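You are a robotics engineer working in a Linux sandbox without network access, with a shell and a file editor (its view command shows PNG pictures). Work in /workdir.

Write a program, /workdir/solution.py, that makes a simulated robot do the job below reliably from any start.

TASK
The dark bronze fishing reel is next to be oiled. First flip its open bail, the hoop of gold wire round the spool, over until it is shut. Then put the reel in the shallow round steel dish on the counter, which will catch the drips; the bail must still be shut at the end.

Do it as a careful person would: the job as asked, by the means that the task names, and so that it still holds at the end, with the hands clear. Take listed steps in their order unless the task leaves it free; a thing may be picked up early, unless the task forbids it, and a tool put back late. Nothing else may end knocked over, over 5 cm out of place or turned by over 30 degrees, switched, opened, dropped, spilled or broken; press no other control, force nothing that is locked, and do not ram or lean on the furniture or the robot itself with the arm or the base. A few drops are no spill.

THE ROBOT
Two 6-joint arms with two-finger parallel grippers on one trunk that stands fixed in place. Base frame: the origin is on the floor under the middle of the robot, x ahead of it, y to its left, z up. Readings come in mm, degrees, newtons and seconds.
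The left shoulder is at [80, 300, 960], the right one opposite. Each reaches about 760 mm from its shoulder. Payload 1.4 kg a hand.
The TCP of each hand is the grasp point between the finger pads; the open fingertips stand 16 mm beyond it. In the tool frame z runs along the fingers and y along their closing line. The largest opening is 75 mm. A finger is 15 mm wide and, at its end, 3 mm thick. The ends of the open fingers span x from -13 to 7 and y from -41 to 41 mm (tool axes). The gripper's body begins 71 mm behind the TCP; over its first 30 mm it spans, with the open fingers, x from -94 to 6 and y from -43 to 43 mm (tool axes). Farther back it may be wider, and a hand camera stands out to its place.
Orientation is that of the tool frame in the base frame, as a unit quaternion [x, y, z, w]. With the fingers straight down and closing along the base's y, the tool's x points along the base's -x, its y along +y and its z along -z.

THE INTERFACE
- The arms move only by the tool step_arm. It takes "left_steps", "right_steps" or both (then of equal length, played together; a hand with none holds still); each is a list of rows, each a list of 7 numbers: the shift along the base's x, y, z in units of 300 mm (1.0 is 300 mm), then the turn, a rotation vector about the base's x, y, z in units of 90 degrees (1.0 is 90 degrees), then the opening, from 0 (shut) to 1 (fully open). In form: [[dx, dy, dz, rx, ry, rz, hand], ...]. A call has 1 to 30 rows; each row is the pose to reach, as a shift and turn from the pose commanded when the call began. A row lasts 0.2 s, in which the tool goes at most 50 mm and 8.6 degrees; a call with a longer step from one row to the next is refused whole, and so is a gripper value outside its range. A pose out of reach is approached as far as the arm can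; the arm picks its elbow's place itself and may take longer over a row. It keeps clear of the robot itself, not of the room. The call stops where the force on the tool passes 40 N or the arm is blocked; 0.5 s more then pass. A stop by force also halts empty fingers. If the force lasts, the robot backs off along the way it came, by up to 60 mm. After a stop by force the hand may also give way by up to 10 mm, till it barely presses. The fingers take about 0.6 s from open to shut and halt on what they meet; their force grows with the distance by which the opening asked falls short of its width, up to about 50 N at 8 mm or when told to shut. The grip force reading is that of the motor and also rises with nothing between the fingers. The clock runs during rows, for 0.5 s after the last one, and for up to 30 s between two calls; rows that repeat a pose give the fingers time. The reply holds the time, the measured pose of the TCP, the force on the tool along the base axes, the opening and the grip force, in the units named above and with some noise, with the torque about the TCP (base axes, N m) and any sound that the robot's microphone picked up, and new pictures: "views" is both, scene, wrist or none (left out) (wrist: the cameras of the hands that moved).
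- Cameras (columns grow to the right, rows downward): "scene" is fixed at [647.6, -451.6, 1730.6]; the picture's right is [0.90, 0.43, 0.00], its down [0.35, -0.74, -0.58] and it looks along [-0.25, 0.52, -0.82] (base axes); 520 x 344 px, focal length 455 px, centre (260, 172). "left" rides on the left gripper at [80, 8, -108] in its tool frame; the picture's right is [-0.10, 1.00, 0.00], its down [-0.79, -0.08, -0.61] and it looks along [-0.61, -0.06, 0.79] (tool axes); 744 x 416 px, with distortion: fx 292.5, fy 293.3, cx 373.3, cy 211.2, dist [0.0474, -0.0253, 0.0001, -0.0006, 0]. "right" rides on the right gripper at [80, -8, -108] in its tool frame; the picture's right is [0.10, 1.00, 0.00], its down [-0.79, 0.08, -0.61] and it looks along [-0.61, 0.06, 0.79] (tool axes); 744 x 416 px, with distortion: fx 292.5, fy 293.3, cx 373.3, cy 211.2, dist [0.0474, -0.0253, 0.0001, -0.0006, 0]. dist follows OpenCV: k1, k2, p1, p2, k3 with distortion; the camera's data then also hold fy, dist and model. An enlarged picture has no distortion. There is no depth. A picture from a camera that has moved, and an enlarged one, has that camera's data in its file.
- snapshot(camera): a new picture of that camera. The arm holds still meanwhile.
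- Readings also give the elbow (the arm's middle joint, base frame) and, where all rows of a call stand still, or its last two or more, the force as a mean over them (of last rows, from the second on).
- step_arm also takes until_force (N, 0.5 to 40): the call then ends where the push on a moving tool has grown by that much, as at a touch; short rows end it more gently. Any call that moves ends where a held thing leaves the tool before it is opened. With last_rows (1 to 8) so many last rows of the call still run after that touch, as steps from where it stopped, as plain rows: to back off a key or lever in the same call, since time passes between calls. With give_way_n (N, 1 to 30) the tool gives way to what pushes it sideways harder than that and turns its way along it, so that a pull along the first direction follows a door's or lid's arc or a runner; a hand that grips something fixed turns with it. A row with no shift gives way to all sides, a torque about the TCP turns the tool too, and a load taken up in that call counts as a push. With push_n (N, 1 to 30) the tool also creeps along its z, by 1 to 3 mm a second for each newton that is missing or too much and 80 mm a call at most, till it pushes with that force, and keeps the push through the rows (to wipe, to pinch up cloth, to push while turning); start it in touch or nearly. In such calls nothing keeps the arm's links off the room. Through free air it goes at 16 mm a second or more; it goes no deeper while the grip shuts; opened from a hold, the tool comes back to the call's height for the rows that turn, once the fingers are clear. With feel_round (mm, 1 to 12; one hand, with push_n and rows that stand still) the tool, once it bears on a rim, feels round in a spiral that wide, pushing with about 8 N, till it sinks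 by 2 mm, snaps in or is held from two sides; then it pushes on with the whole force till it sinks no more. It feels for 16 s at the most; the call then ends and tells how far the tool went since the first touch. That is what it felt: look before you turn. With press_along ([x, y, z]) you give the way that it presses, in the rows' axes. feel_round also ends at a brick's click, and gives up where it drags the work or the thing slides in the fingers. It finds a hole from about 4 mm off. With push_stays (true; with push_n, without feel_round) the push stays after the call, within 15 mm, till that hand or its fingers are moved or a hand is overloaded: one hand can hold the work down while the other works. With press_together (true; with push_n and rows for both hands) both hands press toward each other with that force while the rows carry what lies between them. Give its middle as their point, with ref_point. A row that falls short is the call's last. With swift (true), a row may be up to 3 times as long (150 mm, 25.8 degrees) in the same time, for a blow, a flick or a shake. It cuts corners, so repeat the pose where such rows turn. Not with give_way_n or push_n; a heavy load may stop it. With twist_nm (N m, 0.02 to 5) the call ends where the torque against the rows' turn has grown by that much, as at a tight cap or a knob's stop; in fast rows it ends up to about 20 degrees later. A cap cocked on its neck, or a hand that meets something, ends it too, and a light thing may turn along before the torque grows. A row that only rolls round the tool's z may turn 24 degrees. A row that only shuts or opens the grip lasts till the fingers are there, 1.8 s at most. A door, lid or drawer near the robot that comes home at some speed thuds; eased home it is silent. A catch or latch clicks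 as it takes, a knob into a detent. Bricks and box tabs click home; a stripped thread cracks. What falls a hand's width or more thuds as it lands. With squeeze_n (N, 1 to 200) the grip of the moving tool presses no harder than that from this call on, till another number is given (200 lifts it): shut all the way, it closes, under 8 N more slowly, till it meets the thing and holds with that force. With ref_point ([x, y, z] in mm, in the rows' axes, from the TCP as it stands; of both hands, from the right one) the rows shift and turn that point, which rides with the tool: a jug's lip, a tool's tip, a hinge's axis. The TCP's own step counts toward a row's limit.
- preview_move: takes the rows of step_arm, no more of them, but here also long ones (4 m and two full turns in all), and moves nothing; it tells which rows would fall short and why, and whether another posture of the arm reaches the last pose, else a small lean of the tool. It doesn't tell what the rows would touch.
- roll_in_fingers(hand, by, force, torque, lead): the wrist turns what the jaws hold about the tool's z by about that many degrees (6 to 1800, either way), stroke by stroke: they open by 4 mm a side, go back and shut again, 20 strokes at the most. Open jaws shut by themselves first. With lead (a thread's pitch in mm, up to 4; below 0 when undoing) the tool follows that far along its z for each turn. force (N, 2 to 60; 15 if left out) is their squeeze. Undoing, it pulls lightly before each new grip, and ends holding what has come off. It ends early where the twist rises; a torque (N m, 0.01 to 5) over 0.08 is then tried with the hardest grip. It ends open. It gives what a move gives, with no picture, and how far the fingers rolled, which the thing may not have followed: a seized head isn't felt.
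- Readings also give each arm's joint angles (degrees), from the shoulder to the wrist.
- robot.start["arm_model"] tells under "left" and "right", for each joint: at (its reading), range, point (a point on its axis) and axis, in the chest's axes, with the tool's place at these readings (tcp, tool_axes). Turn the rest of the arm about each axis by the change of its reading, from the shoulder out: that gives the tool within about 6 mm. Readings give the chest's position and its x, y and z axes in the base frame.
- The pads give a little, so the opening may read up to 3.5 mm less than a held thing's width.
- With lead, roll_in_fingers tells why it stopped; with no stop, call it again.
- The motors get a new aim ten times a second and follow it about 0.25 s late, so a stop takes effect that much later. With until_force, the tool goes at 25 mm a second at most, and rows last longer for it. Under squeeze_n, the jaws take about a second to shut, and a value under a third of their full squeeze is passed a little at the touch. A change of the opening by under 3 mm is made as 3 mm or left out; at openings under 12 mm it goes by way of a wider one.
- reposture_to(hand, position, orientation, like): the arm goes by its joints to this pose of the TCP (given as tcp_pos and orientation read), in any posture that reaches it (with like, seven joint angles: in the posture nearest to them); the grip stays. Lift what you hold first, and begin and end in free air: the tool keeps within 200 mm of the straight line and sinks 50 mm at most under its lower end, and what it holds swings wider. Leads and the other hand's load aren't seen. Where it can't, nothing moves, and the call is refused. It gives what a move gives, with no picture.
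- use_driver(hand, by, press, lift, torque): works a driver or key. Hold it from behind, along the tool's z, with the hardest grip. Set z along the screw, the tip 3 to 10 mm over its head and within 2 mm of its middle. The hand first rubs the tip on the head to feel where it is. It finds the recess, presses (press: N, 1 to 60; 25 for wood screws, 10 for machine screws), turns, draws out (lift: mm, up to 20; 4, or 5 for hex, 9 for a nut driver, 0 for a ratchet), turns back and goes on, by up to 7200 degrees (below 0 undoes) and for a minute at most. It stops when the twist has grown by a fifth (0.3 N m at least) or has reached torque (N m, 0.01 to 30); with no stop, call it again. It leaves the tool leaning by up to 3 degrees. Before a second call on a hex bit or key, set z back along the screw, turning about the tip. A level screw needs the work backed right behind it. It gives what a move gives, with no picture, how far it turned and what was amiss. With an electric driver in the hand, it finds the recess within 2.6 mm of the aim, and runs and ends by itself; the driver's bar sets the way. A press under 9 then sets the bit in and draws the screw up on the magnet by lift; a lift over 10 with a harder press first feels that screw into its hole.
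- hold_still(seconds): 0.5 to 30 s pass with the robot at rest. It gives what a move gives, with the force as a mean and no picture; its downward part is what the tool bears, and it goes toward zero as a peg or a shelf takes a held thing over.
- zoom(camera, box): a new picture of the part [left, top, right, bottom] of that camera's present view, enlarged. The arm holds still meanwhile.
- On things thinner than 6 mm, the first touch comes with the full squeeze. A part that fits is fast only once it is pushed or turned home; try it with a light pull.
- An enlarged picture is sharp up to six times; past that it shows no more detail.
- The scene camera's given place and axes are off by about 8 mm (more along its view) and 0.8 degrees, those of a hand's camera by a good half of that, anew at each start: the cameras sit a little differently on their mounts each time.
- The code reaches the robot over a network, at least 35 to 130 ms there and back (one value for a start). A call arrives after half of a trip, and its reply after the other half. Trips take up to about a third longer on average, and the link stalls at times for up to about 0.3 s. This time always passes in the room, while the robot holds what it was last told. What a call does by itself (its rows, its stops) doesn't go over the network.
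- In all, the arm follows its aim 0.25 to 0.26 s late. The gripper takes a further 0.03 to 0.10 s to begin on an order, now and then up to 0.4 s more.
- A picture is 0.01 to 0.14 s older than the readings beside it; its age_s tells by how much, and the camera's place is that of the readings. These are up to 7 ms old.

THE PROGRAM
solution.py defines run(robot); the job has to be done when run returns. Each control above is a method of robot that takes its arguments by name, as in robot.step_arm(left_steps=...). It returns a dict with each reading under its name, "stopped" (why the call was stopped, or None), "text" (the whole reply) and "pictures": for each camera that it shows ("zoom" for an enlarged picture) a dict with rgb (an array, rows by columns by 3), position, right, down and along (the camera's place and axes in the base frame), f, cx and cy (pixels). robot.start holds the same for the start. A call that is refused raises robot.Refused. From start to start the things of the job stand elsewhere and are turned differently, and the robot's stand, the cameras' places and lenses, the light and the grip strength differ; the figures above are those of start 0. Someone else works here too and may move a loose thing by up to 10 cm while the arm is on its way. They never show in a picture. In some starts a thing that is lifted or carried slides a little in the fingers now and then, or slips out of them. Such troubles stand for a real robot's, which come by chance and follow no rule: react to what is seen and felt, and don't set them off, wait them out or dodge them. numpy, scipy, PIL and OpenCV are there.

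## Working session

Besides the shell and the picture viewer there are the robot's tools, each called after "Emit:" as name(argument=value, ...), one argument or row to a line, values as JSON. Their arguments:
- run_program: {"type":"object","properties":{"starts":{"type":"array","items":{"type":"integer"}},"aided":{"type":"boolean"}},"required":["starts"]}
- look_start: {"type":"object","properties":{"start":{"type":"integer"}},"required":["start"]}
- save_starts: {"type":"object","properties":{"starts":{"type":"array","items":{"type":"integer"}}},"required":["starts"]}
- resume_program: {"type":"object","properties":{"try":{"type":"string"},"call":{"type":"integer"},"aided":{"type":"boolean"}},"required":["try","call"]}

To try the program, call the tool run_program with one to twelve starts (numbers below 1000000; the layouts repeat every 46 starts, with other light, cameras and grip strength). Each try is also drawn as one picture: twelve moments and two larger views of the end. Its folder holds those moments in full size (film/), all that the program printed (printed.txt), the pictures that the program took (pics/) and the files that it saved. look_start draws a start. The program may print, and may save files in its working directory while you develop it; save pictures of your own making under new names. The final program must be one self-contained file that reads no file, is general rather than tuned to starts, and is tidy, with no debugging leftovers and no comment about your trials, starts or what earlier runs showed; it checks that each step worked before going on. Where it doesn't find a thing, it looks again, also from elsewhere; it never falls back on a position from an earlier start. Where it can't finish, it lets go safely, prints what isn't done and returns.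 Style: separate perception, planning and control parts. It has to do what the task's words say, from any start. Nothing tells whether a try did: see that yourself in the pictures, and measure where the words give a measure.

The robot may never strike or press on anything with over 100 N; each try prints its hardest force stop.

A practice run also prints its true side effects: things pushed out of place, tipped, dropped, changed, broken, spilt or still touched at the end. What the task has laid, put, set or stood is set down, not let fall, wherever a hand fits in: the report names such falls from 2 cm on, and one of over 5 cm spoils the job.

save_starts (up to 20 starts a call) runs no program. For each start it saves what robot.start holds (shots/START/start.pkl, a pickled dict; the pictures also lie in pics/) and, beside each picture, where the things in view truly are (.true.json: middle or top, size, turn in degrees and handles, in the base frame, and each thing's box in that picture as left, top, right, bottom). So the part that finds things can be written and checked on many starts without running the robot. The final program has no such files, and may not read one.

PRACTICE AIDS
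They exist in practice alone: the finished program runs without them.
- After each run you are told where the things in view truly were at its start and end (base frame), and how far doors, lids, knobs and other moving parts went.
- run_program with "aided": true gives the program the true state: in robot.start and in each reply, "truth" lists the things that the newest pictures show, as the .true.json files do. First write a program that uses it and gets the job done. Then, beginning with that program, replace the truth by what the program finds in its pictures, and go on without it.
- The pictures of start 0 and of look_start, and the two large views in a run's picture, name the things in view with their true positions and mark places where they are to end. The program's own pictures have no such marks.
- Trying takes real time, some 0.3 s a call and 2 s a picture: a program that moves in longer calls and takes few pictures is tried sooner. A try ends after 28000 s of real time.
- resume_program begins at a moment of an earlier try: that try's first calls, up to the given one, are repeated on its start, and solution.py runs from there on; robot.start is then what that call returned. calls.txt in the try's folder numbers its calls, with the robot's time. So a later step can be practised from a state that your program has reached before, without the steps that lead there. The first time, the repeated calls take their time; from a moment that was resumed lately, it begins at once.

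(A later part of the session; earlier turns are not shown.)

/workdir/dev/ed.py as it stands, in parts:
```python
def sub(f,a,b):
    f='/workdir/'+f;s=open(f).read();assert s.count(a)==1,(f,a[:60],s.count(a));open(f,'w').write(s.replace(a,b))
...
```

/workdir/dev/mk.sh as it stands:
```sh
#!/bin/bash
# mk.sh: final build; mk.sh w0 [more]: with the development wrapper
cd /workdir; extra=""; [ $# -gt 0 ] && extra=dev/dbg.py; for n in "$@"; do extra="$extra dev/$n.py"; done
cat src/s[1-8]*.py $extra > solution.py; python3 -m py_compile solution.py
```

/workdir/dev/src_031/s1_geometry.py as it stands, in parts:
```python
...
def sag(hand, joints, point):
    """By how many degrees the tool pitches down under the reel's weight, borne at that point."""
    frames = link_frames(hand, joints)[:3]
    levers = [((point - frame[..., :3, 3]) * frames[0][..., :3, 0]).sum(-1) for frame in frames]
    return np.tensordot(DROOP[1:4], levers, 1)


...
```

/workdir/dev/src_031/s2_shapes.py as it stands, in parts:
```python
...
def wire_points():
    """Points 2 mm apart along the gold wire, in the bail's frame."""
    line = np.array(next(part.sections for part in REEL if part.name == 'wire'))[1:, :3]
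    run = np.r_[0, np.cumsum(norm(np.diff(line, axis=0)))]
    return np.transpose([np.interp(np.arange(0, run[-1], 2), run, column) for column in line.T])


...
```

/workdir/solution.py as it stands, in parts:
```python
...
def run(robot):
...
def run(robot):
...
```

```bash
cd /workdir; cp -r src dev/src_033; dev/mk.sh; wc -l solution.py; md5sum solution.py; awk 'length>115' solution.py | wc -l; grep -n -i -E "open\(|pickle|truth|\.json|imwrite|start [0-9]|trial|earlier run|debug|TODO|import time|sleep" solution.py; grep -n "print(" solution.py; python3 - <<'E'
import ast,collections,re
src=open('/workdir/solution.py').read();t=ast.parse(src)
used=collections.Counter()
for n in ast.walk(t):
    if isinstance(n,ast.Name) and isinstance(n.ctx,ast.Load): used[n.id]+=1
    if isinstance(n,ast.Attribute) and isinstance(n.ctx,ast.Load): used[n.attr]+=1
defs=[n.name for n in ast.walk(t) if isinstance(n,(ast.FunctionDef,ast.ClassDef))]
defs+=[n.id for n in ast.walk(t) if isinstance(n,ast.Name) and isinstance(n.ctx,ast.Store)]
defs+=[n.attr for n in ast.walk(t) if isinstance(n,ast.Attribute) and isinstance(n.ctx,ast.Store)]
defs+=[(a.asname or a.name) for n in ast.walk(t) if isinstance(n,(ast.Import,ast.ImportFrom)) for a in n.names]
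print('unused:',sorted({d for d in defs if not used[d]}))
top={n.name for n in t.body if isinstance(n,(ast.FunctionDef,ast.ClassDef))}
for f in ast.walk(t):
    if isinstance(f,ast.FunctionDef):
        loc={n.id for n in ast.walk(f) if isinstance(n,ast.Name) and isinstance(n.ctx,ast.Store)}|{a.arg for a in f.args.args}
        if loc&top: print('shadows',f.name,loc&top)
E
```

```text
1881 solution.py
f1ff4da9d0995a87820ee8b5c5054269  solution.py
0
1864:        print('Not done:', ' and '.join(self.left_to_do()) or 'making sure that the reel lies in the dish')
1872:                print('Done: the bail is shut and the reel lies in the dish.')
1876:            print('Setback:', setback)
unused: ['_', '__init__']
shadows sag {'levers'}
shadows wire_points {'run'}
```

```bash
cd /workdir; python3 - <<'E'
exec(open('dev/ed.py').read())
sub('src/s1_geometry.py','''    levers = [((point''','''    reaches = [((point''')
sub('src/s1_geometry.py','DROOP[1:4], levers, 1','DROOP[1:4], reaches, 1')
sub('src/s2_shapes.py','''    run = np.r_[0''','''    length = np.r_[0''')
sub('src/s2_shapes.py','np.arange(0, run[-1], 2), run, column','np.arange(0, length[-1], 2), length, column')
E
dev/mk.sh; md5sum solution.py; awk 'length>115' solution.py | wc -l; diff -r src dev/src_033; cp solution.py dev/final_034.py; OMP_NUM_THREADS=1 python3 dev/p1.py "[0,22]"
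```

```text
6b0e0d10baded3560da204dc8b950879  solution.py
0
diff -r src/s1_geometry.py dev/src_033/s1_geometry.py
156,157c156,157
<     reaches = [((point - frame[..., :3, 3]) * frames[0][..., :3, 0]).sum(-1) for frame in frames]
<     return np.tensordot(DROOP[1:4], reaches, 1)
---
>     levers = [((point - frame[..., :3, 3]) * frames[0][..., :3, 0]).sum(-1) for frame in frames]
>     return np.tensordot(DROOP[1:4], levers, 1)
diff -r src/s2_shapes.py dev/src_033/s2_shapes.py
175,176c175,176
<     length = np.r_[0, np.cumsum(norm(np.diff(line, axis=0)))]
<     return np.transpose([np.interp(np.arange(0, length[-1], 2), length, column) for column in line.T])
---
>     run = np.r_[0, np.cumsum(norm(np.diff(line, axis=0)))]
>     return np.transpose([np.interp(np.arange(0, run[-1], 2), run, column) for column in line.T])
0 551,26,-26 15.7 Sr(-97,25 s6.5)->589,-250,-105 | 7.2 Fr(-35,7) | 5.5 Lr(-64,40 s6.4)->dish 35s
22 660,107,-41 27.3 Tl(179,17 s5.9)->668,0,-45 | 18.8 Sr(-97,25 s7.5)->693,-300,-135 | 7.7 Fr(-50,1) | 5.7 Lr(-64,40 s7.5)->dish 14s
```

Emit:
run_program(
  starts=[343,344,345,346,347,348,349,350,351,352,353,354],
)

```text
start 343: the program ran to its end; ended at 226 s after 101 calls; force stops 0; side effects: none; picture: runs/034_start343/film.png
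truly, at the start (base frame, mm): bronze reel bail middle [675.0, 175.0, 987.0], turned to 118.0 degrees (shut 0.0, open 118.0); bronze reel middle [633.0, 235.0, 949.0], turned 169.0 degrees; parts dish middle [524.0, -103.0, 911.0], turned -140.0 degrees; bronze reel anti-reverse switch middle [619.0, 171.0, 944.0], turned to -22.0 degrees (shut -22.0, open 22.0); bronze reel rotor middle [639.0, 196.0, 960.0], turned to -2.4 degrees (shut 0.0, open 360.0); bronze reel spool middle [655.0, 198.0, 980.0], turned 169.0 degrees; bronze reel drag knob middle [674.0, 199.0, 1002.0], turned 169.0 degrees; bronze reel crank middle [661.0, 190.0, 917.0], turned to -0.5 degrees (shut 0.0, open 360.0); bronze reel grip middle [715.0, 180.0, 917.0], turned to 2.1 degrees (shut 0.0, open 360.0)
truly, at the end (base frame, mm): bronze reel bail middle [553.0, -102.0, 1003.0], turned to -0.0 degrees (shut 0.0, open 118.0); bronze reel middle [500.0, -88.0, 951.0], turned -130.0 degrees; parts dish middle [524.0, -103.0, 911.0], turned -140.0 degrees
truly, parts that move: bronze reel bail turns from 0 (shut) to 118 (open) degrees: 118 at the start, -0 to 118 on the way, -0 at the end; bronze reel anti-reverse switch turns from -22 (shut) to 22 (open) degrees: -22 at the start, -22 to -22 on the way, -22 at the end; bronze reel rotor turns from 0 (shut) to 360 (open) degrees: -2.4 at the start, -3.6 to -2.4 on the way, -3.3 at the end; bronze reel crank turns from 0 (shut) to 360 (open) degrees: -0.5 at the start, -0.7 to -0.5 on the way, -0.6 at the end; bronze reel grip turns from 0 (shut) to 360 (open) degrees: 2.1 at the start, 2.1 to 9.9 on the way, 9.9 at the end; large silver reel bail turns from 0 (shut) to 118 (open) degrees: -0 at the start, -0 to -0 on the way, -0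 at the end; large silver reel grip turns from 0 (shut) to 360 (open) degrees: -0 at the start, -0 to -0 on the way, -0 at the end; large silver reel crank turns from 0 (shut) to 360 (open) degrees: 0 at the start, 0 to 0 on the way, 0 at the end
Done: the bail is shut and the reel lies in the dish.

start 344: the program ran to its end; ended at 317 s after 150 calls; force stops 0; side effects: none; picture: runs/034_start344/film.png
truly, at the start (base frame, mm): bronze reel bail middle [671.0, 65.0, 987.0], turned to 118.0 degrees (shut 0.0, open 118.0); bronze reel middle [685.0, 136.0, 949.0], turned 123.0 degrees; parts dish middle [637.0, -170.0, 911.0], turned -90.0 degrees; bronze reel rotor middle [661.0, 105.0, 960.0], turned to -1.9 degrees (shut 0.0, open 360.0); bronze reel crank middle [673.0, 85.0, 917.0], turned to -0.4 degrees (shut 0.0, open 360.0); bronze reel spool middle [674.0, 95.0, 980.0], turned 123.0 degrees; bronze reel drag knob middle [688.0, 82.0, 1002.0], turned 123.0 degrees; bronze reel grip middle [703.0, 39.0, 917.0], turned to 2.0 degrees (shut 0.0, open 360.0)
truly, at the end (base frame, mm): bronze reel bail middle [608.0, -158.0, 1005.0], turned to -0.0 degrees (shut 0.0, open 118.0); bronze reel middle [648.0, -188.0, 951.0], turned 30.0 degrees; parts dish middle [637.0, -170.0, 911.0], turned -90.0 degrees; bronze reel drag knob middle [595.0, -193.0, 1003.0], turned 30.0 degrees
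truly, parts that move: bronze reel bail turns from 0 (shut) to 118 (open) degrees: 118 at the start, -0 to 118 on the way, -0 at the end; bronze reel rotor turns from 0 (shut) to 360 (open) degrees: -1.9 at the start, -3.5 to 9.2 on the way, 5.6 at the end; bronze reel crank turns from 0 (shut) to 360 (open) degrees: -0.4 at the start, -0.7 to 1.8 on the way, 1.1 at the end; bronze reel grip turns from 0 (shut) to 360 (open) degrees: 2 at the start, 1.9 to 18.5 on the way, 14.7 at the end; bronze reel anti-reverse switch turns from -22 (shut) to 22 (open) degrees: -22 at the start, -22 to -22 on the way, -22 at the end; small silver reel rotor turns from 0 (shut) to 360 (open) degrees: -0 at the start, -0 to -0 on the way, -0 at the end; small silver reel crank turns from 0 (shut) to 360 (open) degrees: -0 at the start, -0 to -0 on the way, -0 at the end; medium silver reel rotor turns from 0 (shut) to 360 (open) degrees: -0 at the start, -0 to -0 on the way, -0 at the end
Done: the bail is shut and the reel lies in the dish.

start 345: the program ran to its end; ended at 228 s after 107 calls; force stops 0; side effects: none; picture: runs/034_start345/film.png
truly, at the start (base frame, mm): bronze reel bail middle [812.0, 107.0, 987.0], turned to 118.0 degrees (shut 0.0, open 118.0); bronze reel middle [742.0, 126.0, 949.0], turned -150.0 degrees; parts dish middle [538.0, -22.0, 911.0], turned -125.0 degrees; bronze reel rotor middle [771.0, 100.0, 960.0], turned to -1.1 degrees (shut 0.0, open 360.0); bronze reel crank middle [792.0, 111.0, 917.0], turned to -0.2 degrees (shut 0.0, open 360.0); bronze reel spool middle [783.0, 112.0, 980.0], turned -150.0 degrees; bronze reel drag knob middle [796.0, 126.0, 1002.0], turned -150.0 degrees
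truly, at the end (base frame, mm): bronze reel bail middle [561.0, -10.0, 1004.0], turned to -0.0 degrees (shut 0.0, open 118.0); bronze reel middle [509.0, -15.0, 949.0], turned -113.0 degrees; parts dish middle [538.0, -22.0, 911.0], turned -125.0 degrees
truly, parts that move: bronze reel bail turns from 0 (shut) to 118 (open) degrees: 118 at the start, -0 to 118 on the way, -0 at the end; bronze reel rotor turns from 0 (shut) to 360 (open) degrees: -1.1 at the start, -3.5 to -1.1 on the way, -3.5 at the end; bronze reel crank turns from 0 (shut) to 360 (open) degrees: -0.2 at the start, -0.7 to -0.2 on the way, -0.7 at the end; bronze reel grip turns from 0 (shut) to 360 (open) degrees: 3.7 at the start, 3.7 to 13.3 on the way, 12.2 at the end; small silver reel rotor turns from 0 (shut) to 360 (open) degrees: -0 at the start, -0 to -0 on the way, -0 at the end; small silver reel bail turns from 0 (shut) to 118 (open) degrees: -0 at the start, -0 to -0 on the way, -0 at the end; bronze reel anti-reverse switch turns from -22 (shut) to 22 (open) degrees: -22 at the start, -22 to -22 on the way, -22 at the end; small silver reel crank turns from 0 (shut) to 360 (open) degrees: -0 at the start, -0 to -0 on the way, -0 at the end
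Done: the bail is shut and the reel lies in the dish.

start 346: the program ran to its end; ended at 537 s after 229 calls; force stops 0; side effects: none; picture: runs/034_start346/film.png
truly, at the start (base frame, mm): bronze reel bail middle [581.0, 207.0, 987.0], turned to 118.0 degrees (shut 0.0, open 118.0); bronze reel middle [513.0, 232.0, 949.0], turned -156.0 degrees; parts dish middle [460.0, -247.0, 911.0], turned 173.0 degrees; bronze reel rotor middle [540.0, 204.0, 960.0], turned to -1.7 degrees (shut 0.0, open 360.0); bronze reel spool middle [553.0, 214.0, 980.0], turned -156.0 degrees; bronze reel drag knob middle [567.0, 226.0, 1002.0], turned -156.0 degrees; bronze reel crank middle [562.0, 212.0, 917.0], turned to -0.3 degrees (shut 0.0, open 360.0); bronze reel grip middle [612.0, 234.0, 917.0], turned to 1.9 degrees (shut 0.0, open 360.0)
truly, at the end (base frame, mm): bronze reel bail middle [486.0, -253.0, 1004.0], turned to -0.0 degrees (shut 0.0, open 118.0); bronze reel middle [443.0, -223.0, 951.0], turned -150.0 degrees; parts dish middle [460.0, -247.0, 911.0], turned 173.0 degrees; bronze reel rotor middle [474.0, -246.0, 963.0], turned to 0.3 degrees (shut 0.0, open 360.0); bronze reel spool middle [485.0, -232.0, 982.0], turned -150.0 degrees; bronze reel drag knob middle [497.0, -216.0, 1003.0], turned -150.0 degrees; bronze reel crank middle [494.0, -237.0, 920.0], turned to 0.1 degrees (shut 0.0, open 360.0); bronze reel grip middle [540.0, -207.0, 917.0], turned to 79.5 degrees (shut 0.0, open 360.0)
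truly, parts that move: bronze reel bail turns from 0 (shut) to 118 (open) degrees: 118 at the start, -0 to 118 on the way, -0 at the end; bronze reel rotor turns from 0 (shut) to 360 (open) degrees: -1.7 at the start, -3.8 to 0.3 on the way, 0.3 at the end; bronze reel crank turns from 0 (shut) to 360 (open) degrees: -0.3 at the start, -0.7 to 0.1 on the way, 0.1 at the end; bronze reel grip turns from 0 (shut) to 360 (open) degrees: 1.9 at the start, 1.9 to 80.2 on the way, 79.5 at the end; bronze reel anti-reverse switch turns from -22 (shut) to 22 (open) degrees: -22 at the start, -22 to -22 on the way, -22 at the end; small silver reel rotor turns from 0 (shut) to 360 (open) degrees: -0 at the start, -0 to -0 on the way, -0 at the end; small silver reel crank turns from 0 (shut) to 360 (open) degrees: -0 at the start, -0 to -0 on the way, -0 at the end; small silver reel grip turns from 0 (shut) to 360 (open) degrees: 0 at the start, 0 to 0 on the way, 0 at the end
Done: the bail is shut and the reel lies in the dish.

start 347: the program ran to its end; ended at 155 s after 74 calls; force stops 0; side effects: none; picture: runs/034_start347/film.png
truly, at the start (base frame, mm): bronze reel bail middle [682.0, 167.0, 986.0], turned to 118.0 degrees (shut 0.0, open 118.0); bronze reel middle [610.0, 175.0, 949.0], turned -143.0 degrees; parts dish middle [593.0, -136.0, 911.0], turned -37.0 degrees; bronze reel rotor middle [642.0, 154.0, 960.0], turned to -2.8 degrees (shut 0.0, open 360.0); bronze reel spool middle [652.0, 167.0, 980.0], turned -143.0 degrees; bronze reel drag knob middle [663.0, 182.0, 1002.0], turned -143.0 degrees
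truly, at the end (base frame, mm): bronze reel bail middle [620.0, -134.0, 1004.0], turned to -0.0 degrees (shut 0.0, open 118.0); bronze reel middle [568.0, -121.0, 951.0], turned -130.0 degrees; parts dish middle [593.0, -136.0, 911.0], turned -37.0 degrees
truly, parts that move: bronze reel bail turns from 0 (shut) to 118 (open) degrees: 118 at the start, -0 to 118 on the way, -0 at the end; bronze reel rotor turns from 0 (shut) to 360 (open) degrees: -2.8 at the start, -3.9 to -1.5 on the way, -1.5 at the end; small silver reel rotor turns from 0 (shut) to 360 (open) degrees: -0 at the start, -0 to -0 on the way, -0 at the end; bronze reel anti-reverse switch turns from -22 (shut) to 22 (open) degrees: -22 at the start, -22 to -22 on the way, -22 at the end; bronze reel crank turns from 0 (shut) to 360 (open) degrees: -0.5 at the start, -0.7 to -0.3 on the way, -0.3 at the end; bronze reel grip turns from 0 (shut) to 360 (open) degrees: 1.9 at the start, 1.9 to 8.1 on the way, 4.7 at the end; small silver reel bail turns from 0 (shut) to 118 (open) degrees: -0 at the start, -0 to -0 on the way, -0 at the end; small silver reel crank turns from 0 (shut) to 360 (open) degrees: -0 at the start, -0 to -0 on the way, -0 at the end
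Done: the bail is shut and the reel lies in the dish.

start 348: the program ran to its end; ended at 249 s after 112 calls; force stops 0; side effects: none; picture: runs/034_start348/film.png
truly, at the start (base frame, mm): bronze reel bail middle [644.0, 117.0, 986.0], turned to 118.0 degrees (shut 0.0, open 118.0); bronze reel middle [632.0, 189.0, 949.0], turned 143.0 degrees; parts dish middle [530.0, -162.0, 911.0], turned -114.0 degrees; bronze reel anti-reverse switch middle [592.0, 138.0, 944.0], turned to -22.0 degrees (shut -22.0, open 22.0); bronze reel rotor middle [621.0, 152.0, 960.0], turned to -2.8 degrees (shut 0.0, open 360.0); bronze reel spool middle [636.0, 146.0, 980.0], turned 143.0 degrees; bronze reel drag knob middle [653.0, 139.0, 1002.0], turned 143.0 degrees; bronze reel crank middle [638.0, 137.0, 917.0], turned to -0.5 degrees (shut 0.0, open 360.0); bronze reel grip middle [683.0, 104.0, 917.0], turned to 1.9 degrees (shut 0.0, open 360.0)
truly, at the end (base frame, mm): bronze reel bail middle [504.0, -180.0, 1003.0], turned to -0.0 degrees (shut 0.0, open 118.0); bronze reel middle [556.0, -165.0, 951.0], turned 81.0 degrees; parts dish middle [530.0, -162.0, 911.0], turned -114.0 degrees; bronze reel drag knob middle [527.0, -210.0, 1003.0], turned 81.0 degrees; bronze reel spool middle [522.0, -191.0, 982.0], turned 81.0 degrees; bronze reel grip middle [507.0, -249.0, 917.0], turned to 7.0 degrees (shut 0.0, open 360.0); bronze reel rotor middle [519.0, -174.0, 963.0], turned to -3.5 degrees (shut 0.0, open 360.0); bronze reel anti-reverse switch middle [491.0, -155.0, 950.0], turned to -22.0 degrees (shut -22.0, open 22.0); bronze reel crank middle [512.0, -195.0, 920.0], turned to -0.7 degrees (shut 0.0, open 360.0)
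truly, parts that move: bronze reel bail turns from 0 (shut) to 118 (open) degrees: 118 at the start, -0 to 118 on the way, -0 at the end; bronze reel anti-reverse switch turns from -22 (shut) to 22 (open) degrees: -22 at the start, -22 to -22 on the way, -22 at the end; bronze reel rotor turns from 0 (shut) to 360 (open) degrees: -2.8 at the start, -3.6 to -2.8 on the way, -3.5 at the end; bronze reel crank turns from 0 (shut) to 360 (open) degrees: -0.5 at the start, -0.7 to -0.5 on the way, -0.7 at the end; bronze reel grip turns from 0 (shut) to 360 (open) degrees: 1.9 at the start, 1.9 to 7 on the way, 7 at the end; medium silver reel rotor turns from 0 (shut) to 360 (open) degrees: -0 at the start, -0 to -0 on the way, -0 at the end; small silver reel bail turns from 0 (shut) to 118 (open) degrees: -0 at the start, -0 to -0 on the way, -0 at the end; small silver reel rotor turns from 0 (shut) to 360 (open) degrees: -0 at the start, -0 to -0 on the way, -0 at the end
Done: the bail is shut and the reel lies in the dish.

start 349: the program ran to its end; ended at 321 s after 152 calls; force stops 0; side effects: none; picture: runs/034_start349/film.png
truly, at the start (base frame, mm): bronze reel bail middle [696.0, 130.0, 987.0], turned to 118.0 degrees (shut 0.0, open 118.0); bronze reel middle [709.0, 202.0, 949.0], turned 124.0 degrees; parts dish middle [676.0, -205.0, 911.0], turned -126.0 degrees; bronze reel rotor middle [686.0, 170.0, 960.0], turned to -1.7 degrees (shut 0.0, open 360.0); bronze reel spool middle [698.0, 160.0, 980.0], turned 124.0 degrees; bronze reel drag knob middle [713.0, 148.0, 1002.0], turned 124.0 degrees
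truly, at the end (base frame, mm): bronze reel bail middle [650.0, -194.0, 1006.0], turned to -0.0 degrees (shut 0.0, open 118.0); bronze reel middle [688.0, -222.0, 951.0], turned 31.0 degrees; parts dish middle [675.0, -205.0, 911.0], turned -126.0 degrees; bronze reel drag knob middle [634.0, -228.0, 1004.0], turned 31.0 degrees
truly, parts that move: bronze reel bail turns from 0 (shut) to 118 (open) degrees: 118 at the start, -0 to 118 on the way, -0 at the end; bronze reel rotor turns from 0 (shut) to 360 (open) degrees: -1.7 at the start, -2.4 to 14.4 on the way, 12.9 at the end; small silver reel rotor turns from 0 (shut) to 360 (open) degrees: -0 at the start, -0 to -0 on the way, -0 at the end; small silver reel bail turns from 0 (shut) to 118 (open) degrees: -0 at the start, -0 to -0 on the way, -0 at the end; small silver reel crank turns from 0 (shut) to 360 (open) degrees: -0 at the start, -0 to -0 on the way, -0 at the end; bronze reel anti-reverse switch turns from -22 (shut) to 22 (open) degrees: -22 at the start, -22 to -22 on the way, -22 at the end; bronze reel crank turns from 0 (shut) to 360 (open) degrees: -0.3 at the start, -0.5 to 2.8 on the way, 2.5 at the end; bronze reel grip turns from 0 (shut) to 360 (open) degrees: 1.9 at the start, -18.7 to 2.2 on the way, -13.1 at the end
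Done: the bail is shut and the reel lies in the dish.

start 350: the program ran to its end; ended at 167 s after 72 calls; force stops 0; side effects: none; picture: runs/034_start350/film.png
truly, at the start (base frame, mm): bronze reel bail middle [418.0, 10.0, 987.0], turned to 118.0 degrees (shut 0.0, open 118.0); bronze reel middle [489.0, -6.0, 949.0], turned 32.0 degrees; parts dish middle [506.0, -229.0, 911.0], turned -18.0 degrees; bronze reel anti-reverse switch middle [456.0, 51.0, 944.0], turned to -22.0 degrees (shut -22.0, open 22.0); bronze reel rotor middle [459.0, 19.0, 960.0], turned to -1.7 degrees (shut 0.0, open 360.0); bronze reel spool middle [448.0, 7.0, 980.0], turned 32.0 degrees; bronze reel drag knob middle [435.0, -7.0, 1002.0], turned 32.0 degrees; bronze reel crank middle [438.0, 8.0, 917.0], turned to -0.3 degrees (shut 0.0, open 360.0); bronze reel grip middle [392.0, -21.0, 917.0], turned to 1.9 degrees (shut 0.0, open 360.0)
truly, at the end (base frame, mm): bronze reel bail middle [474.0, -221.0, 1003.0], turned to -0.0 degrees (shut 0.0, open 118.0); bronze reel middle [519.0, -251.0, 951.0], turned 30.0 degrees; parts dish middle [505.0, -229.0, 911.0], turned -18.0 degrees; bronze reel drag knob middle [465.0, -257.0, 1003.0], turned 30.0 degrees; bronze reel spool middle [477.0, -242.0, 982.0], turned 30.0 degrees; bronze reel grip middle [422.0, -267.0, 917.0], turned to 2.2 degrees (shut 0.0, open 360.0); bronze reel rotor middle [488.0, -228.0, 963.0], turned to -3.2 degrees (shut 0.0, open 360.0); bronze reel crank middle [468.0, -237.0, 920.0], turned to -0.6 degrees (shut 0.0, open 360.0); bronze reel anti-reverse switch middle [485.0, -195.0, 950.0], turned to -22.0 degrees (shut -22.0, open 22.0)
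truly, parts that move: bronze reel bail turns from 0 (shut) to 118 (open) degrees: 118 at the start, -0 to 118 on the way, -0 at the end; bronze reel anti-reverse switch turns from -22 (shut) to 22 (open) degrees: -22 at the start, -22 to -22 on the way, -22 at the end; bronze reel rotor turns from 0 (shut) to 360 (open) degrees: -1.7 at the start, -3.7 to -1.7 on the way, -3.2 at the end; bronze reel crank turns from 0 (shut) to 360 (open) degrees: -0.3 at the start, -0.7 to -0.3 on the way, -0.6 at the end; bronze reel grip turns from 0 (shut) to 360 (open) degrees: 1.9 at the start, 1.9 to 2.7 on the way, 2.2 at the end; large silver reel bail turns from 0 (shut) to 118 (open) degrees: -0 at the start, -0 to -0 on the way, -0 at the end; medium silver reel rotor turns from 0 (shut) to 360 (open) degrees: -0 at the start, -0 to -0 on the way, -0 at the end
Done: the bail is shut and the reel lies in the dish.

start 351: the program ran to its end; ended at 175 s after 77 calls; force stops 0; side effects: none; picture: runs/034_start351/film.png
truly, at the start (base frame, mm): bronze reel bail middle [613.0, 206.0, 987.0], turned to 118.0 degrees (shut 0.0, open 118.0); bronze reel middle [544.0, 183.0, 949.0], turned -116.0 degrees; parts dish middle [407.0, -186.0, 911.0], turned -116.0 degrees; bronze reel drag knob middle [589.0, 212.0, 1002.0], turned -116.0 degrees; bronze reel spool middle [586.0, 194.0, 980.0], turned -116.0 degrees; bronze reel rotor middle [583.0, 178.0, 960.0], turned to -0.7 degrees (shut 0.0, open 360.0); bronze reel crank middle [595.0, 198.0, 917.0], turned to -0.1 degrees (shut 0.0, open 360.0); bronze reel grip middle [619.0, 247.0, 917.0], turned to 3.7 degrees (shut 0.0, open 360.0); bronze reel anti-reverse switch middle [602.0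, 152.0, 944.0], turned to -22.0 degrees (shut -22.0, open 22.0)
truly, at the end (base frame, mm): bronze reel bail middle [437.0, -181.0, 1003.0], turned to -0.0 degrees (shut 0.0, open 118.0); bronze reel middle [382.0, -176.0, 951.0], turned -120.0 degrees; parts dish middle [407.0, -186.0, 911.0], turned -116.0 degrees; bronze reel spool middle [423.0, -164.0, 982.0], turned -120.0 degrees; bronze reel rotor middle [421.0, -181.0, 963.0], turned to -3.5 degrees (shut 0.0, open 360.0); bronze reel anti-reverse switch middle [439.0, -208.0, 950.0], turned to -22.0 degrees (shut -22.0, open 22.0); bronze reel drag knob middle [426.0, -144.0, 1003.0], turned -120.0 degrees; bronze reel crank middle [434.0, -164.0, 920.0], turned to -0.7 degrees (shut 0.0, open 360.0); bronze reel grip middle [459.0, -115.0, 917.0], turned to 3.7 degrees (shut 0.0, open 360.0)
truly, parts that move: bronze reel bail turns from 0 (shut) to 118 (open) degrees: 118 at the start, -0 to 118 on the way, -0 at the end; bronze reel rotor turns from 0 (shut) to 360 (open) degrees: -0.7 at the start, -3.5 to -0.7 on the way, -3.5 at the end; bronze reel crank turns from 0 (shut) to 360 (open) degrees: -0.1 at the start, -0.7 to -0.1 on the way, -0.7 at the end; bronze reel grip turns from 0 (shut) to 360 (open) degrees: 3.7 at the start, 3.7 to 4.6 on the way, 3.7 at the end; bronze reel anti-reverse switch turns from -22 (shut) to 22 (open) degrees: -22 at the start, -22 to -22 on the way, -22 at the end; small silver reel rotor turns from 0 (shut) to 360 (open) degrees: -0 at the start, -0 to -0 on the way, -0 at the end; small silver reel crank turns from 0 (shut) to 360 (open) degrees: -0 at the start, -0 to -0 on the way, -0 at the end; small silver reel grip turns from 0 (shut) to 360 (open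) degrees: 0 at the start, 0 to 0 on the way, 0 at the end
Done: the bail is shut and the reel lies in the dish.

start 352: the program ran to its end; ended at 166 s after 78 calls; force stops 0; side effects: none; picture: runs/034_start352/film.png
truly, at the start (base frame, mm): bronze reel bail middle [513.0, 180.0, 987.0], turned to 118.0 degrees (shut 0.0, open 118.0); bronze reel middle [561.0, 125.0, 949.0], turned -4.0 degrees; parts dish middle [535.0, -68.0, 911.0], turned -173.0 degrees; bronze reel grip middle [473.0, 169.0, 917.0], turned to 1.9 degrees (shut 0.0, open 360.0); bronze reel crank middle [528.0, 166.0, 917.0], turned to -0.3 degrees (shut 0.0, open 360.0); bronze reel spool middle [535.0, 159.0, 980.0], turned -4.0 degrees; bronze reel rotor middle [551.0, 163.0, 960.0], turned to -1.7 degrees (shut 0.0, open 360.0); bronze reel drag knob middle [517.0, 155.0, 1002.0], turned -4.0 degrees
truly, at the end (base frame, mm): bronze reel bail middle [513.0, -41.0, 1003.0], turned to -0.0 degrees (shut 0.0, open 118.0); bronze reel middle [531.0, -92.0, 950.0], turned -8.0 degrees; parts dish middle [533.0, -67.0, 911.0], turned -173.0 degrees
truly, parts that move: bronze reel bail turns from 0 (shut) to 118 (open) degrees: 118 at the start, -0 to 118 on the way, -0 at the end; bronze reel grip turns from 0 (shut) to 360 (open) degrees: 1.9 at the start, 1.9 to 2.2 on the way, 2.2 at the end; bronze reel crank turns from 0 (shut) to 360 (open) degrees: -0.3 at the start, -0.7 to -0.3 on the way, -0.4 at the end; bronze reel rotor turns from 0 (shut) to 360 (open) degrees: -1.7 at the start, -3.5 to -1.7 on the way, -2.3 at the end; bronze reel anti-reverse switch turns from -22 (shut) to 22 (open) degrees: -22 at the start, -22 to -22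 on the way, -22 at the end; small silver reel rotor turns from 0 (shut) to 360 (open) degrees: -0 at the start, -0 to -0 on the way, -0 at the end; medium silver reel rotor turns from 0 (shut) to 360 (open) degrees: -0 at the start, -0 to -0 on the way, -0 at the end; small silver reel crank turns from 0 (shut) to 360 (open) degrees: -0 at the start, -0 to -0 on the way, -0 at the end
Done: the bail is shut and the reel lies in the dish.

start 353: the program ran to its end; ended at 166 s after 75 calls; force stops 0; side effects: none; picture: runs/034_start353/film.png
truly, at the start (base frame, mm): bronze reel bail middle [645.0, 44.0, 987.0], turned to 118.0 degrees (shut 0.0, open 118.0); bronze reel middle [572.0, 49.0, 949.0], turned -140.0 degrees; parts dish middle [576.0, -201.0, 911.0], turned 21.0 degrees; bronze reel drag knob middle [625.0, 58.0, 1002.0], turned -140.0 degrees; bronze reel spool middle [615.0, 43.0, 980.0], turned -140.0 degrees; bronze reel rotor middle [606.0, 29.0, 960.0], turned to -1.4 degrees (shut 0.0, open 360.0); bronze reel crank middle [624.0, 43.0, 917.0], turned to -0.3 degrees (shut 0.0, open 360.0); bronze reel grip middle [666.0, 79.0, 917.0], turned to 4.0 degrees (shut 0.0, open 360.0); bronze reel anti-reverse switch middle [613.0, -2.0, 944.0], turned to -22.0 degrees (shut -22.0, open 22.0)
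truly, at the end (base frame, mm): bronze reel bail middle [595.0, -173.0, 1003.0], turned to -0.0 degrees (shut 0.0, open 118.0); bronze reel middle [550.0, -203.0, 951.0], turned -82.0 degrees; parts dish middle [575.0, -198.0, 911.0], turned 20.0 degrees; bronze reel drag knob middle [564.0, -151.0, 1004.0], turned -82.0 degrees; bronze reel spool middle [574.0, -168.0, 982.0], turned -82.0 degrees; bronze reel rotor middle [583.0, -183.0, 963.0], turned to -2.7 degrees (shut 0.0, open 360.0)
truly, parts that move: bronze reel bail turns from 0 (shut) to 118 (open) degrees: 118 at the start, -0 to 118 on the way, -0 at the end; bronze reel rotor turns from 0 (shut) to 360 (open) degrees: -1.4 at the start, -3.5 to -1.4 on the way, -2.7 at the end; bronze reel crank turns from 0 (shut) to 360 (open) degrees: -0.3 at the start, -0.7 to -0.3 on the way, -0.5 at the end; bronze reel grip turns from 0 (shut) to 360 (open) degrees: 4 at the start, 4 to 11.5 on the way, 8.3 at the end; bronze reel anti-reverse switch turns from -22 (shut) to 22 (open) degrees: -22 at the start, -22 to -22 on the way, -22 at the end; small silver reel crank turns from 0 (shut) to 360 (open) degrees: -0 at the start, -0 to -0 on the way, -0 at the end; small silver reel grip turns from 0 (shut) to 360 (open) degrees: 0 at the start, 0 to 0 on the way, 0 at the end; small silver reel rotor turns from 0 (shut) to 360 (open) degrees: -0 at the start, -0 to -0 on the way, -0 at the end
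Done: the bail is shut and the reel lies in the dish.

start 354: the program ran to its end; ended at 259 s after 112 calls; force stops 0; side effects: none; picture: runs/034_start354/film.png
truly, at the start (base frame, mm): bronze reel bail middle [592.0, 82.0, 986.0], turned to 118.0 degrees (shut 0.0, open 118.0); bronze reel middle [617.0, 150.0, 949.0], turned 114.0 degrees; parts dish middle [530.0, 30.0, 911.0], turned -100.0 degrees; bronze reel rotor middle [589.0, 123.0, 960.0], turned to -2.8 degrees (shut 0.0, open 360.0); bronze reel crank middle [597.0, 102.0, 917.0], turned to -0.5 degrees (shut 0.0, open 360.0); bronze reel spool middle [599.0, 111.0, 980.0], turned 114.0 degrees; bronze reel drag knob middle [611.0, 97.0, 1002.0], turned 114.0 degrees; bronze reel grip middle [619.0, 52.0, 917.0], turned to 1.8 degrees (shut 0.0, open 360.0)
truly, at the end (base frame, mm): bronze reel bail middle [504.0, 43.0, 1005.0], turned to -0.0 degrees (shut 0.0, open 118.0); bronze reel middle [539.0, 5.0, 951.0], turned 19.0 degrees; parts dish middle [530.0, 30.0, 911.0], turned -100.0 degrees
truly, parts that move: bronze reel bail turns from 0 (shut) to 118 (open) degrees: 118 at the start, -0 to 118 on the way, -0 at the end; bronze reel rotor turns from 0 (shut) to 360 (open) degrees: -2.8 at the start, -2.9 to 7.4 on the way, 3.8 at the end; bronze reel crank turns from 0 (shut) to 360 (open) degrees: -0.5 at the start, -0.5 to 1.4 on the way, 0.7 at the end; bronze reel grip turns from 0 (shut) to 360 (open) degrees: 1.8 at the start, 1.8 to 32.7 on the way, 32.7 at the end; bronze reel anti-reverse switch turns from -22 (shut) to 22 (open) degrees: -22 at the start, -22 to -22 on the way, -22 at the end; small silver reel rotor turns from 0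 (shut) to 360 (open) degrees: -0 at the start, -0 to -0 on the way, -0 at the end; medium silver reel rotor turns from 0 (shut) to 360 (open) degrees: -0 at the start, -0 to -0 on the way, -0 at the end; medium silver reel bail turns from 0 (shut) to 118 (open) degrees: -0 at the start, -0 to -0 on the way, -0 at the end
Done: the bail is shut and the reel lies in the dish.
```

View /workdir/runs/034_start346/film.png

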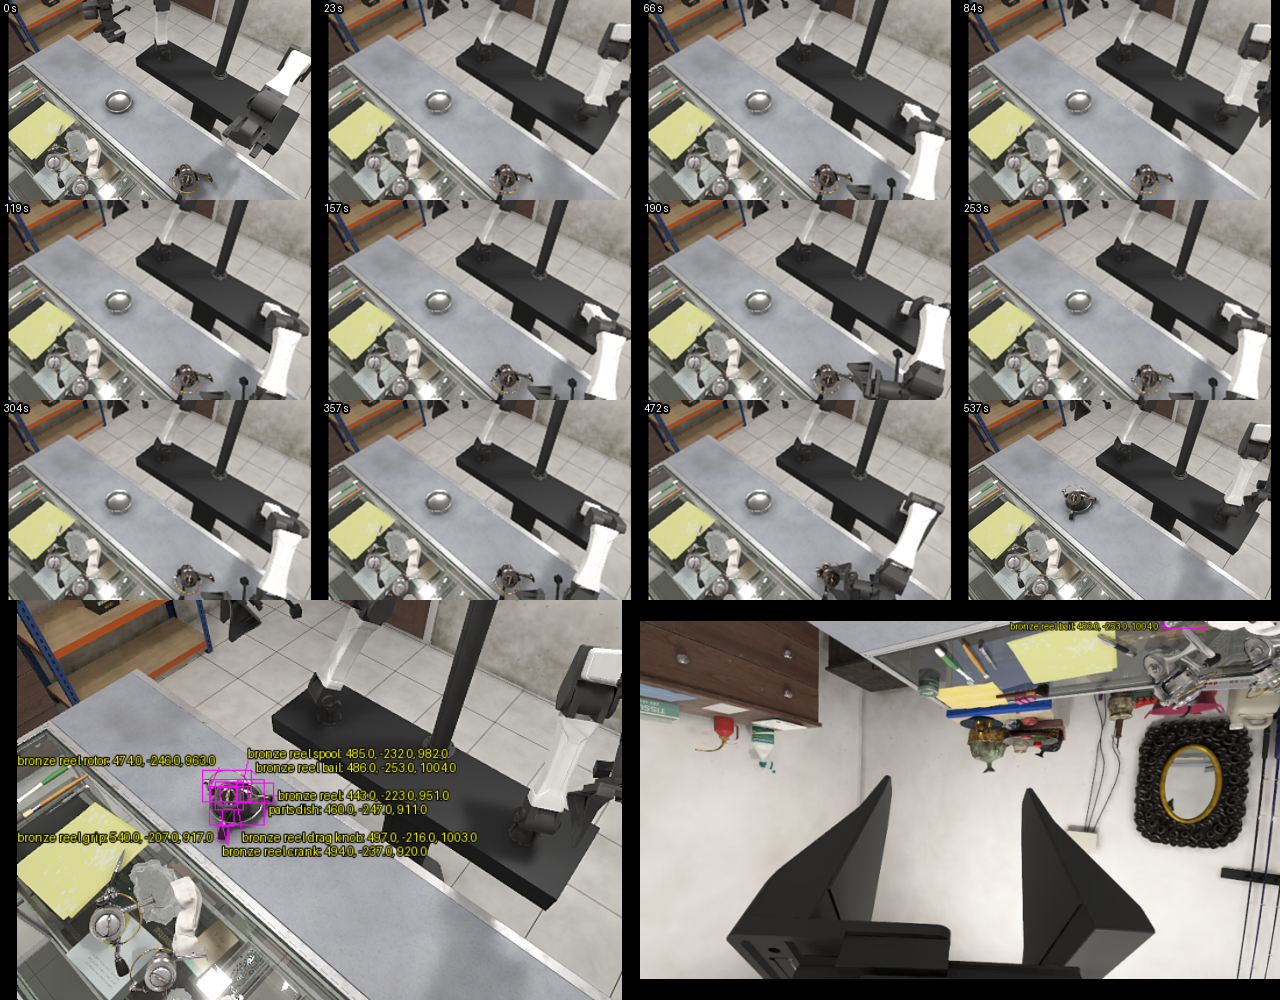

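```bash
cd /workdir; head -c 1500 runs/034_start346/calls.txt; echo; grep -n -i "squeeze" runs/034_start346/calls.txt | cut -c1-160 | head -40; ls runs/*start24 runs/*start70 runs/*start116 runs/*start162 runs/*start208 runs/*start254 runs/*start300 -d 2>/dev/null; for d in runs/*start208 runs/*start300; do cat $d/printed.txt; done
```

```text
1 0.8 s step_arm
2 3.6 s step_arm
3 4.6 s hold_still
4 5.4 s step_arm
5 9.2 s step_arm
6 10.2 s hold_still
7 10.3 s snapshot
8 23.2 s zoom
9 24.8 s snapshot
10 26.3 s zoom
11 26.9 s snapshot
12 57.2 s step_arm
13 58.2 s hold_still
14 58.2 s snapshot
15 58.6 s zoom
16 66.4 s step_arm
17 67.4 s hold_still
18 67.4 s snapshot
19 67.9 s zoom
20 69.7 s step_arm
21 71.0 s step_arm
22 72.5 s step_arm
23 77.0 s step_arm
24 78.0 s step_arm
25 80.2 s step_arm
26 84.0 s step_arm
27 85.0 s hold_still
28 86.4 s step_arm
29 86.4 s zoom
30 87.2 s zoom
31 103.1 s step_arm
32 104.1 s hold_still
33 104.2 s zoom
34 112.7 s step_arm
35 113.8 s hold_still
36 113.8 s zoom
37 115.8 s step_arm
38 117.4 s step_arm
39 118.1 s step_arm
40 118.9 s step_arm
41 120.2 s step_arm
42 121.0 s step_arm
43 125.6 s step_arm
44 126.5 s step_arm
45 128.7 s step_arm
46 132.7 s step_arm
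47 133.7 s hold_still
48 135.1 s step_arm
49 135.1 s zoom
50 136.1 s zoom
51 148.0 s step_arm
52 149.0 s hold_still
53 149.1 s zoom
54 156.8 s step_arm
55 157.8 s hold_still
56 158.0 s zoom
57 159.9 s step_arm
58 161.3 s step_arm
59 162.6 s step_arm
60 163.4 s step_arm
61 168.0 s step_arm
62 168.9 s step_arm
63 171.1 s step_arm
64 174.9 s step_arm
65 175.9 s hold_still
66 177.3 s step_arm
67 177.3 s zoom
68 178.2 s zoom
69 190.4 s step_arm
70 191.5 s hold_still
71 191.5 s zoom
72 203.6 s step_arm
73 204.7 s hold_still
74 204.7 s zoom
75 206.7 s step_arm
76 208.1 s step_arm
77 208.8 s step_arm
78 209.6 s step_arm
79 210.9 s step_arm
80
runs/022_start116
runs/028_start208
runs/030_start300
Done: the bail is shut and the reel lies in the dish.
Fl(83,11) Ll(67,21) calls 77 t 179 cpu 74 fails 0
Done: the bail is shut and the reel lies in the dish.
Fl(74,14) Ll(74,27) calls 77 t 158 cpu 52 fails 1
```

```bash
cd /workdir; dev/mk.sh w0; python3 - <<'E'
from PIL import Image, ImageDraw
import glob
f=sorted(glob.glob('runs/034_start346/pics/*_zoom.png'))[2:26]
o=Image.new('RGB',(6*310,4*190))
for i,n in enumerate(f):
    im=Image.open(n).convert('RGB').resize((310,190));ImageDraw.Draw(im).text((3,3),n.split('/')[-1][:3],fill=(255,0,0));o.paste(im,((i%6)*310,(i//6)*190))
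o.save('viz/a.png')
E
```

```text
(no output)
```

View /workdir/viz/a.png

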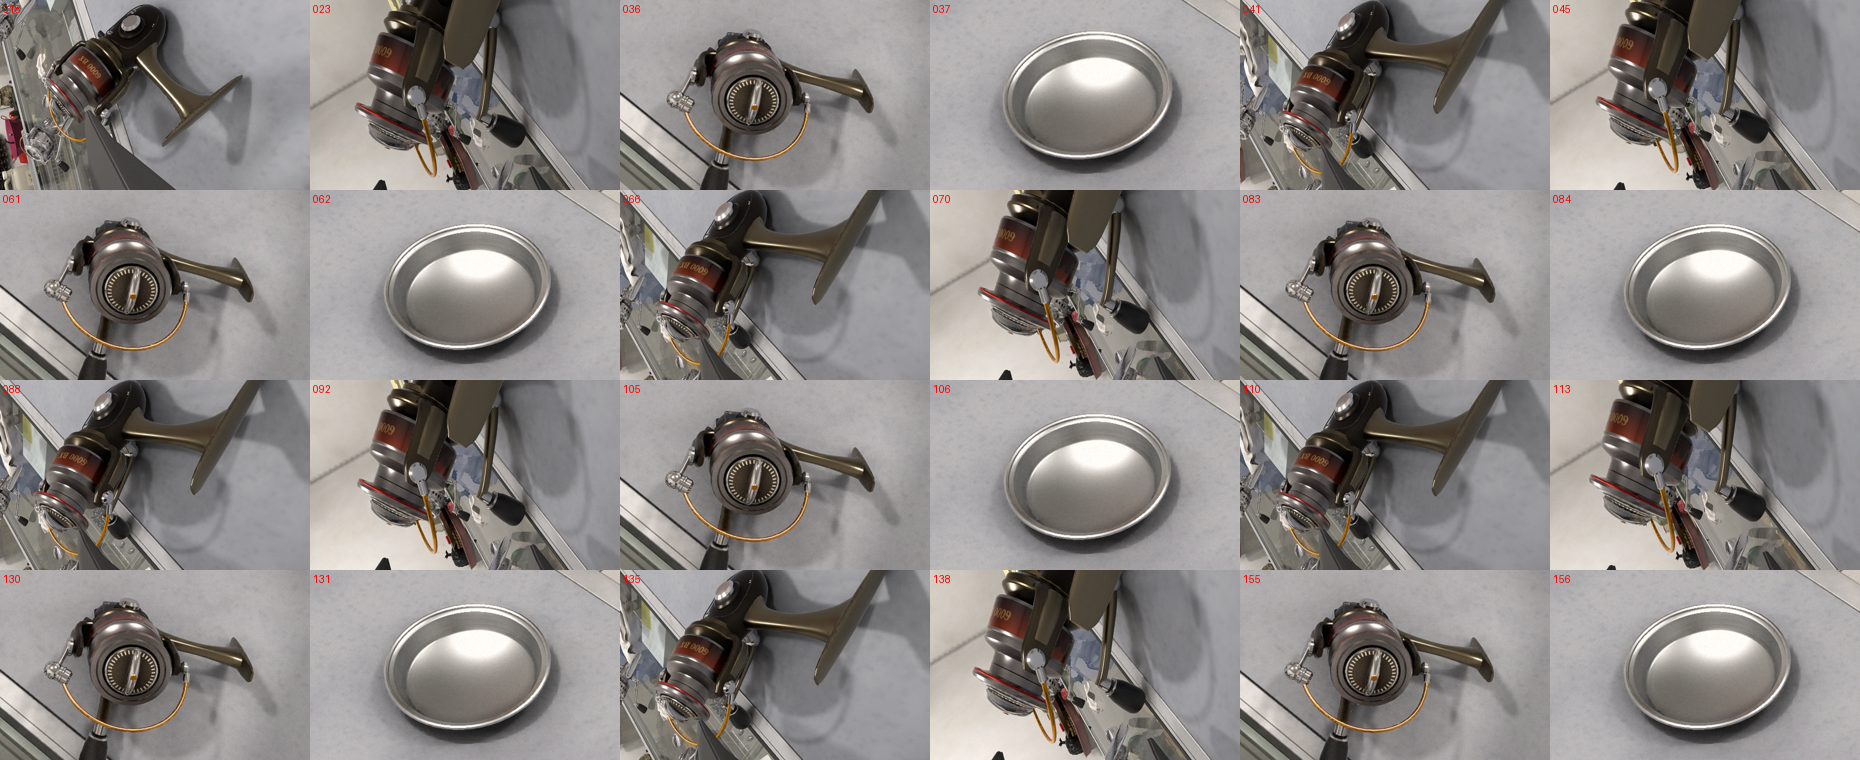

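Emit:
run_program(
  starts=[346],
  aided=true,
)

```text
start 346: the program ran to its end; ended at 249 s after 93 calls; force stops 0; side effects: none; picture: runs/035_start346/film.png
truly, at the start (base frame, mm): bronze reel bail middle [581.0, 207.0, 987.0], turned to 118.0 degrees (shut 0.0, open 118.0); bronze reel middle [513.0, 232.0, 949.0], turned -156.0 degrees; parts dish middle [460.0, -247.0, 911.0], turned 173.0 degrees; bronze reel rotor middle [540.0, 204.0, 960.0], turned to -1.7 degrees (shut 0.0, open 360.0); bronze reel spool middle [553.0, 214.0, 980.0], turned -156.0 degrees; bronze reel drag knob middle [567.0, 226.0, 1002.0], turned -156.0 degrees; bronze reel crank middle [562.0, 212.0, 917.0], turned to -0.3 degrees (shut 0.0, open 360.0); bronze reel grip middle [612.0, 234.0, 917.0], turned to 1.9 degrees (shut 0.0, open 360.0)
truly, at the end (base frame, mm): bronze reel bail middle [484.0, -249.0, 1003.0], turned to -0.0 degrees (shut 0.0, open 118.0); bronze reel middle [435.0, -226.0, 951.0], turned -141.0 degrees; parts dish middle [460.0, -247.0, 911.0], turned 173.0 degrees; bronze reel spool middle [478.0, -229.0, 982.0], turned -141.0 degrees; bronze reel drag knob middle [487.0, -211.0, 1003.0], turned -141.0 degrees; bronze reel rotor middle [469.0, -244.0, 963.0], turned to -3.1 degrees (shut 0.0, open 360.0); bronze reel crank middle [488.0, -232.0, 920.0], turned to -0.6 degrees (shut 0.0, open 360.0)
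truly, parts that move: bronze reel bail turns from 0 (shut) to 118 (open) degrees: 118 at the start, -0 to 118 on the way, -0 at the end; bronze reel rotor turns from 0 (shut) to 360 (open) degrees: -1.7 at the start, -3.7 to -1.7 on the way, -3.1 at the end; bronze reel crank turns from 0 (shut) to 360 (open) degrees: -0.3 at the start, -0.7 to -0.3 on the way, -0.6 at the end; bronze reel grip turns from 0 (shut) to 360 (open) degrees: 1.9 at the start, 1.9 to 20.6 on the way, 13.8 at the end; bronze reel anti-reverse switch turns from -22 (shut) to 22 (open) degrees: -22 at the start, -22 to -22 on the way, -22 at the end; small silver reel rotor turns from 0 (shut) to 360 (open) degrees: -0 at the start, -0 to -0 on the way, -0 at the end; small silver reel crank turns from 0 (shut) to 360 (open) degrees: -0 at the start, -0 to -0 on the way, -0 at the end; small silver reel grip turns from 0 (shut) to 360 (open) degrees: 0 at the start, 0 to 0 on the way, 0 at the end
Done: the bail is shut and the reel lies in the dish.
Fl(74,14) Fl(74,14) Ll(74,27) calls 93 t 248 cpu 119 fails 0
```

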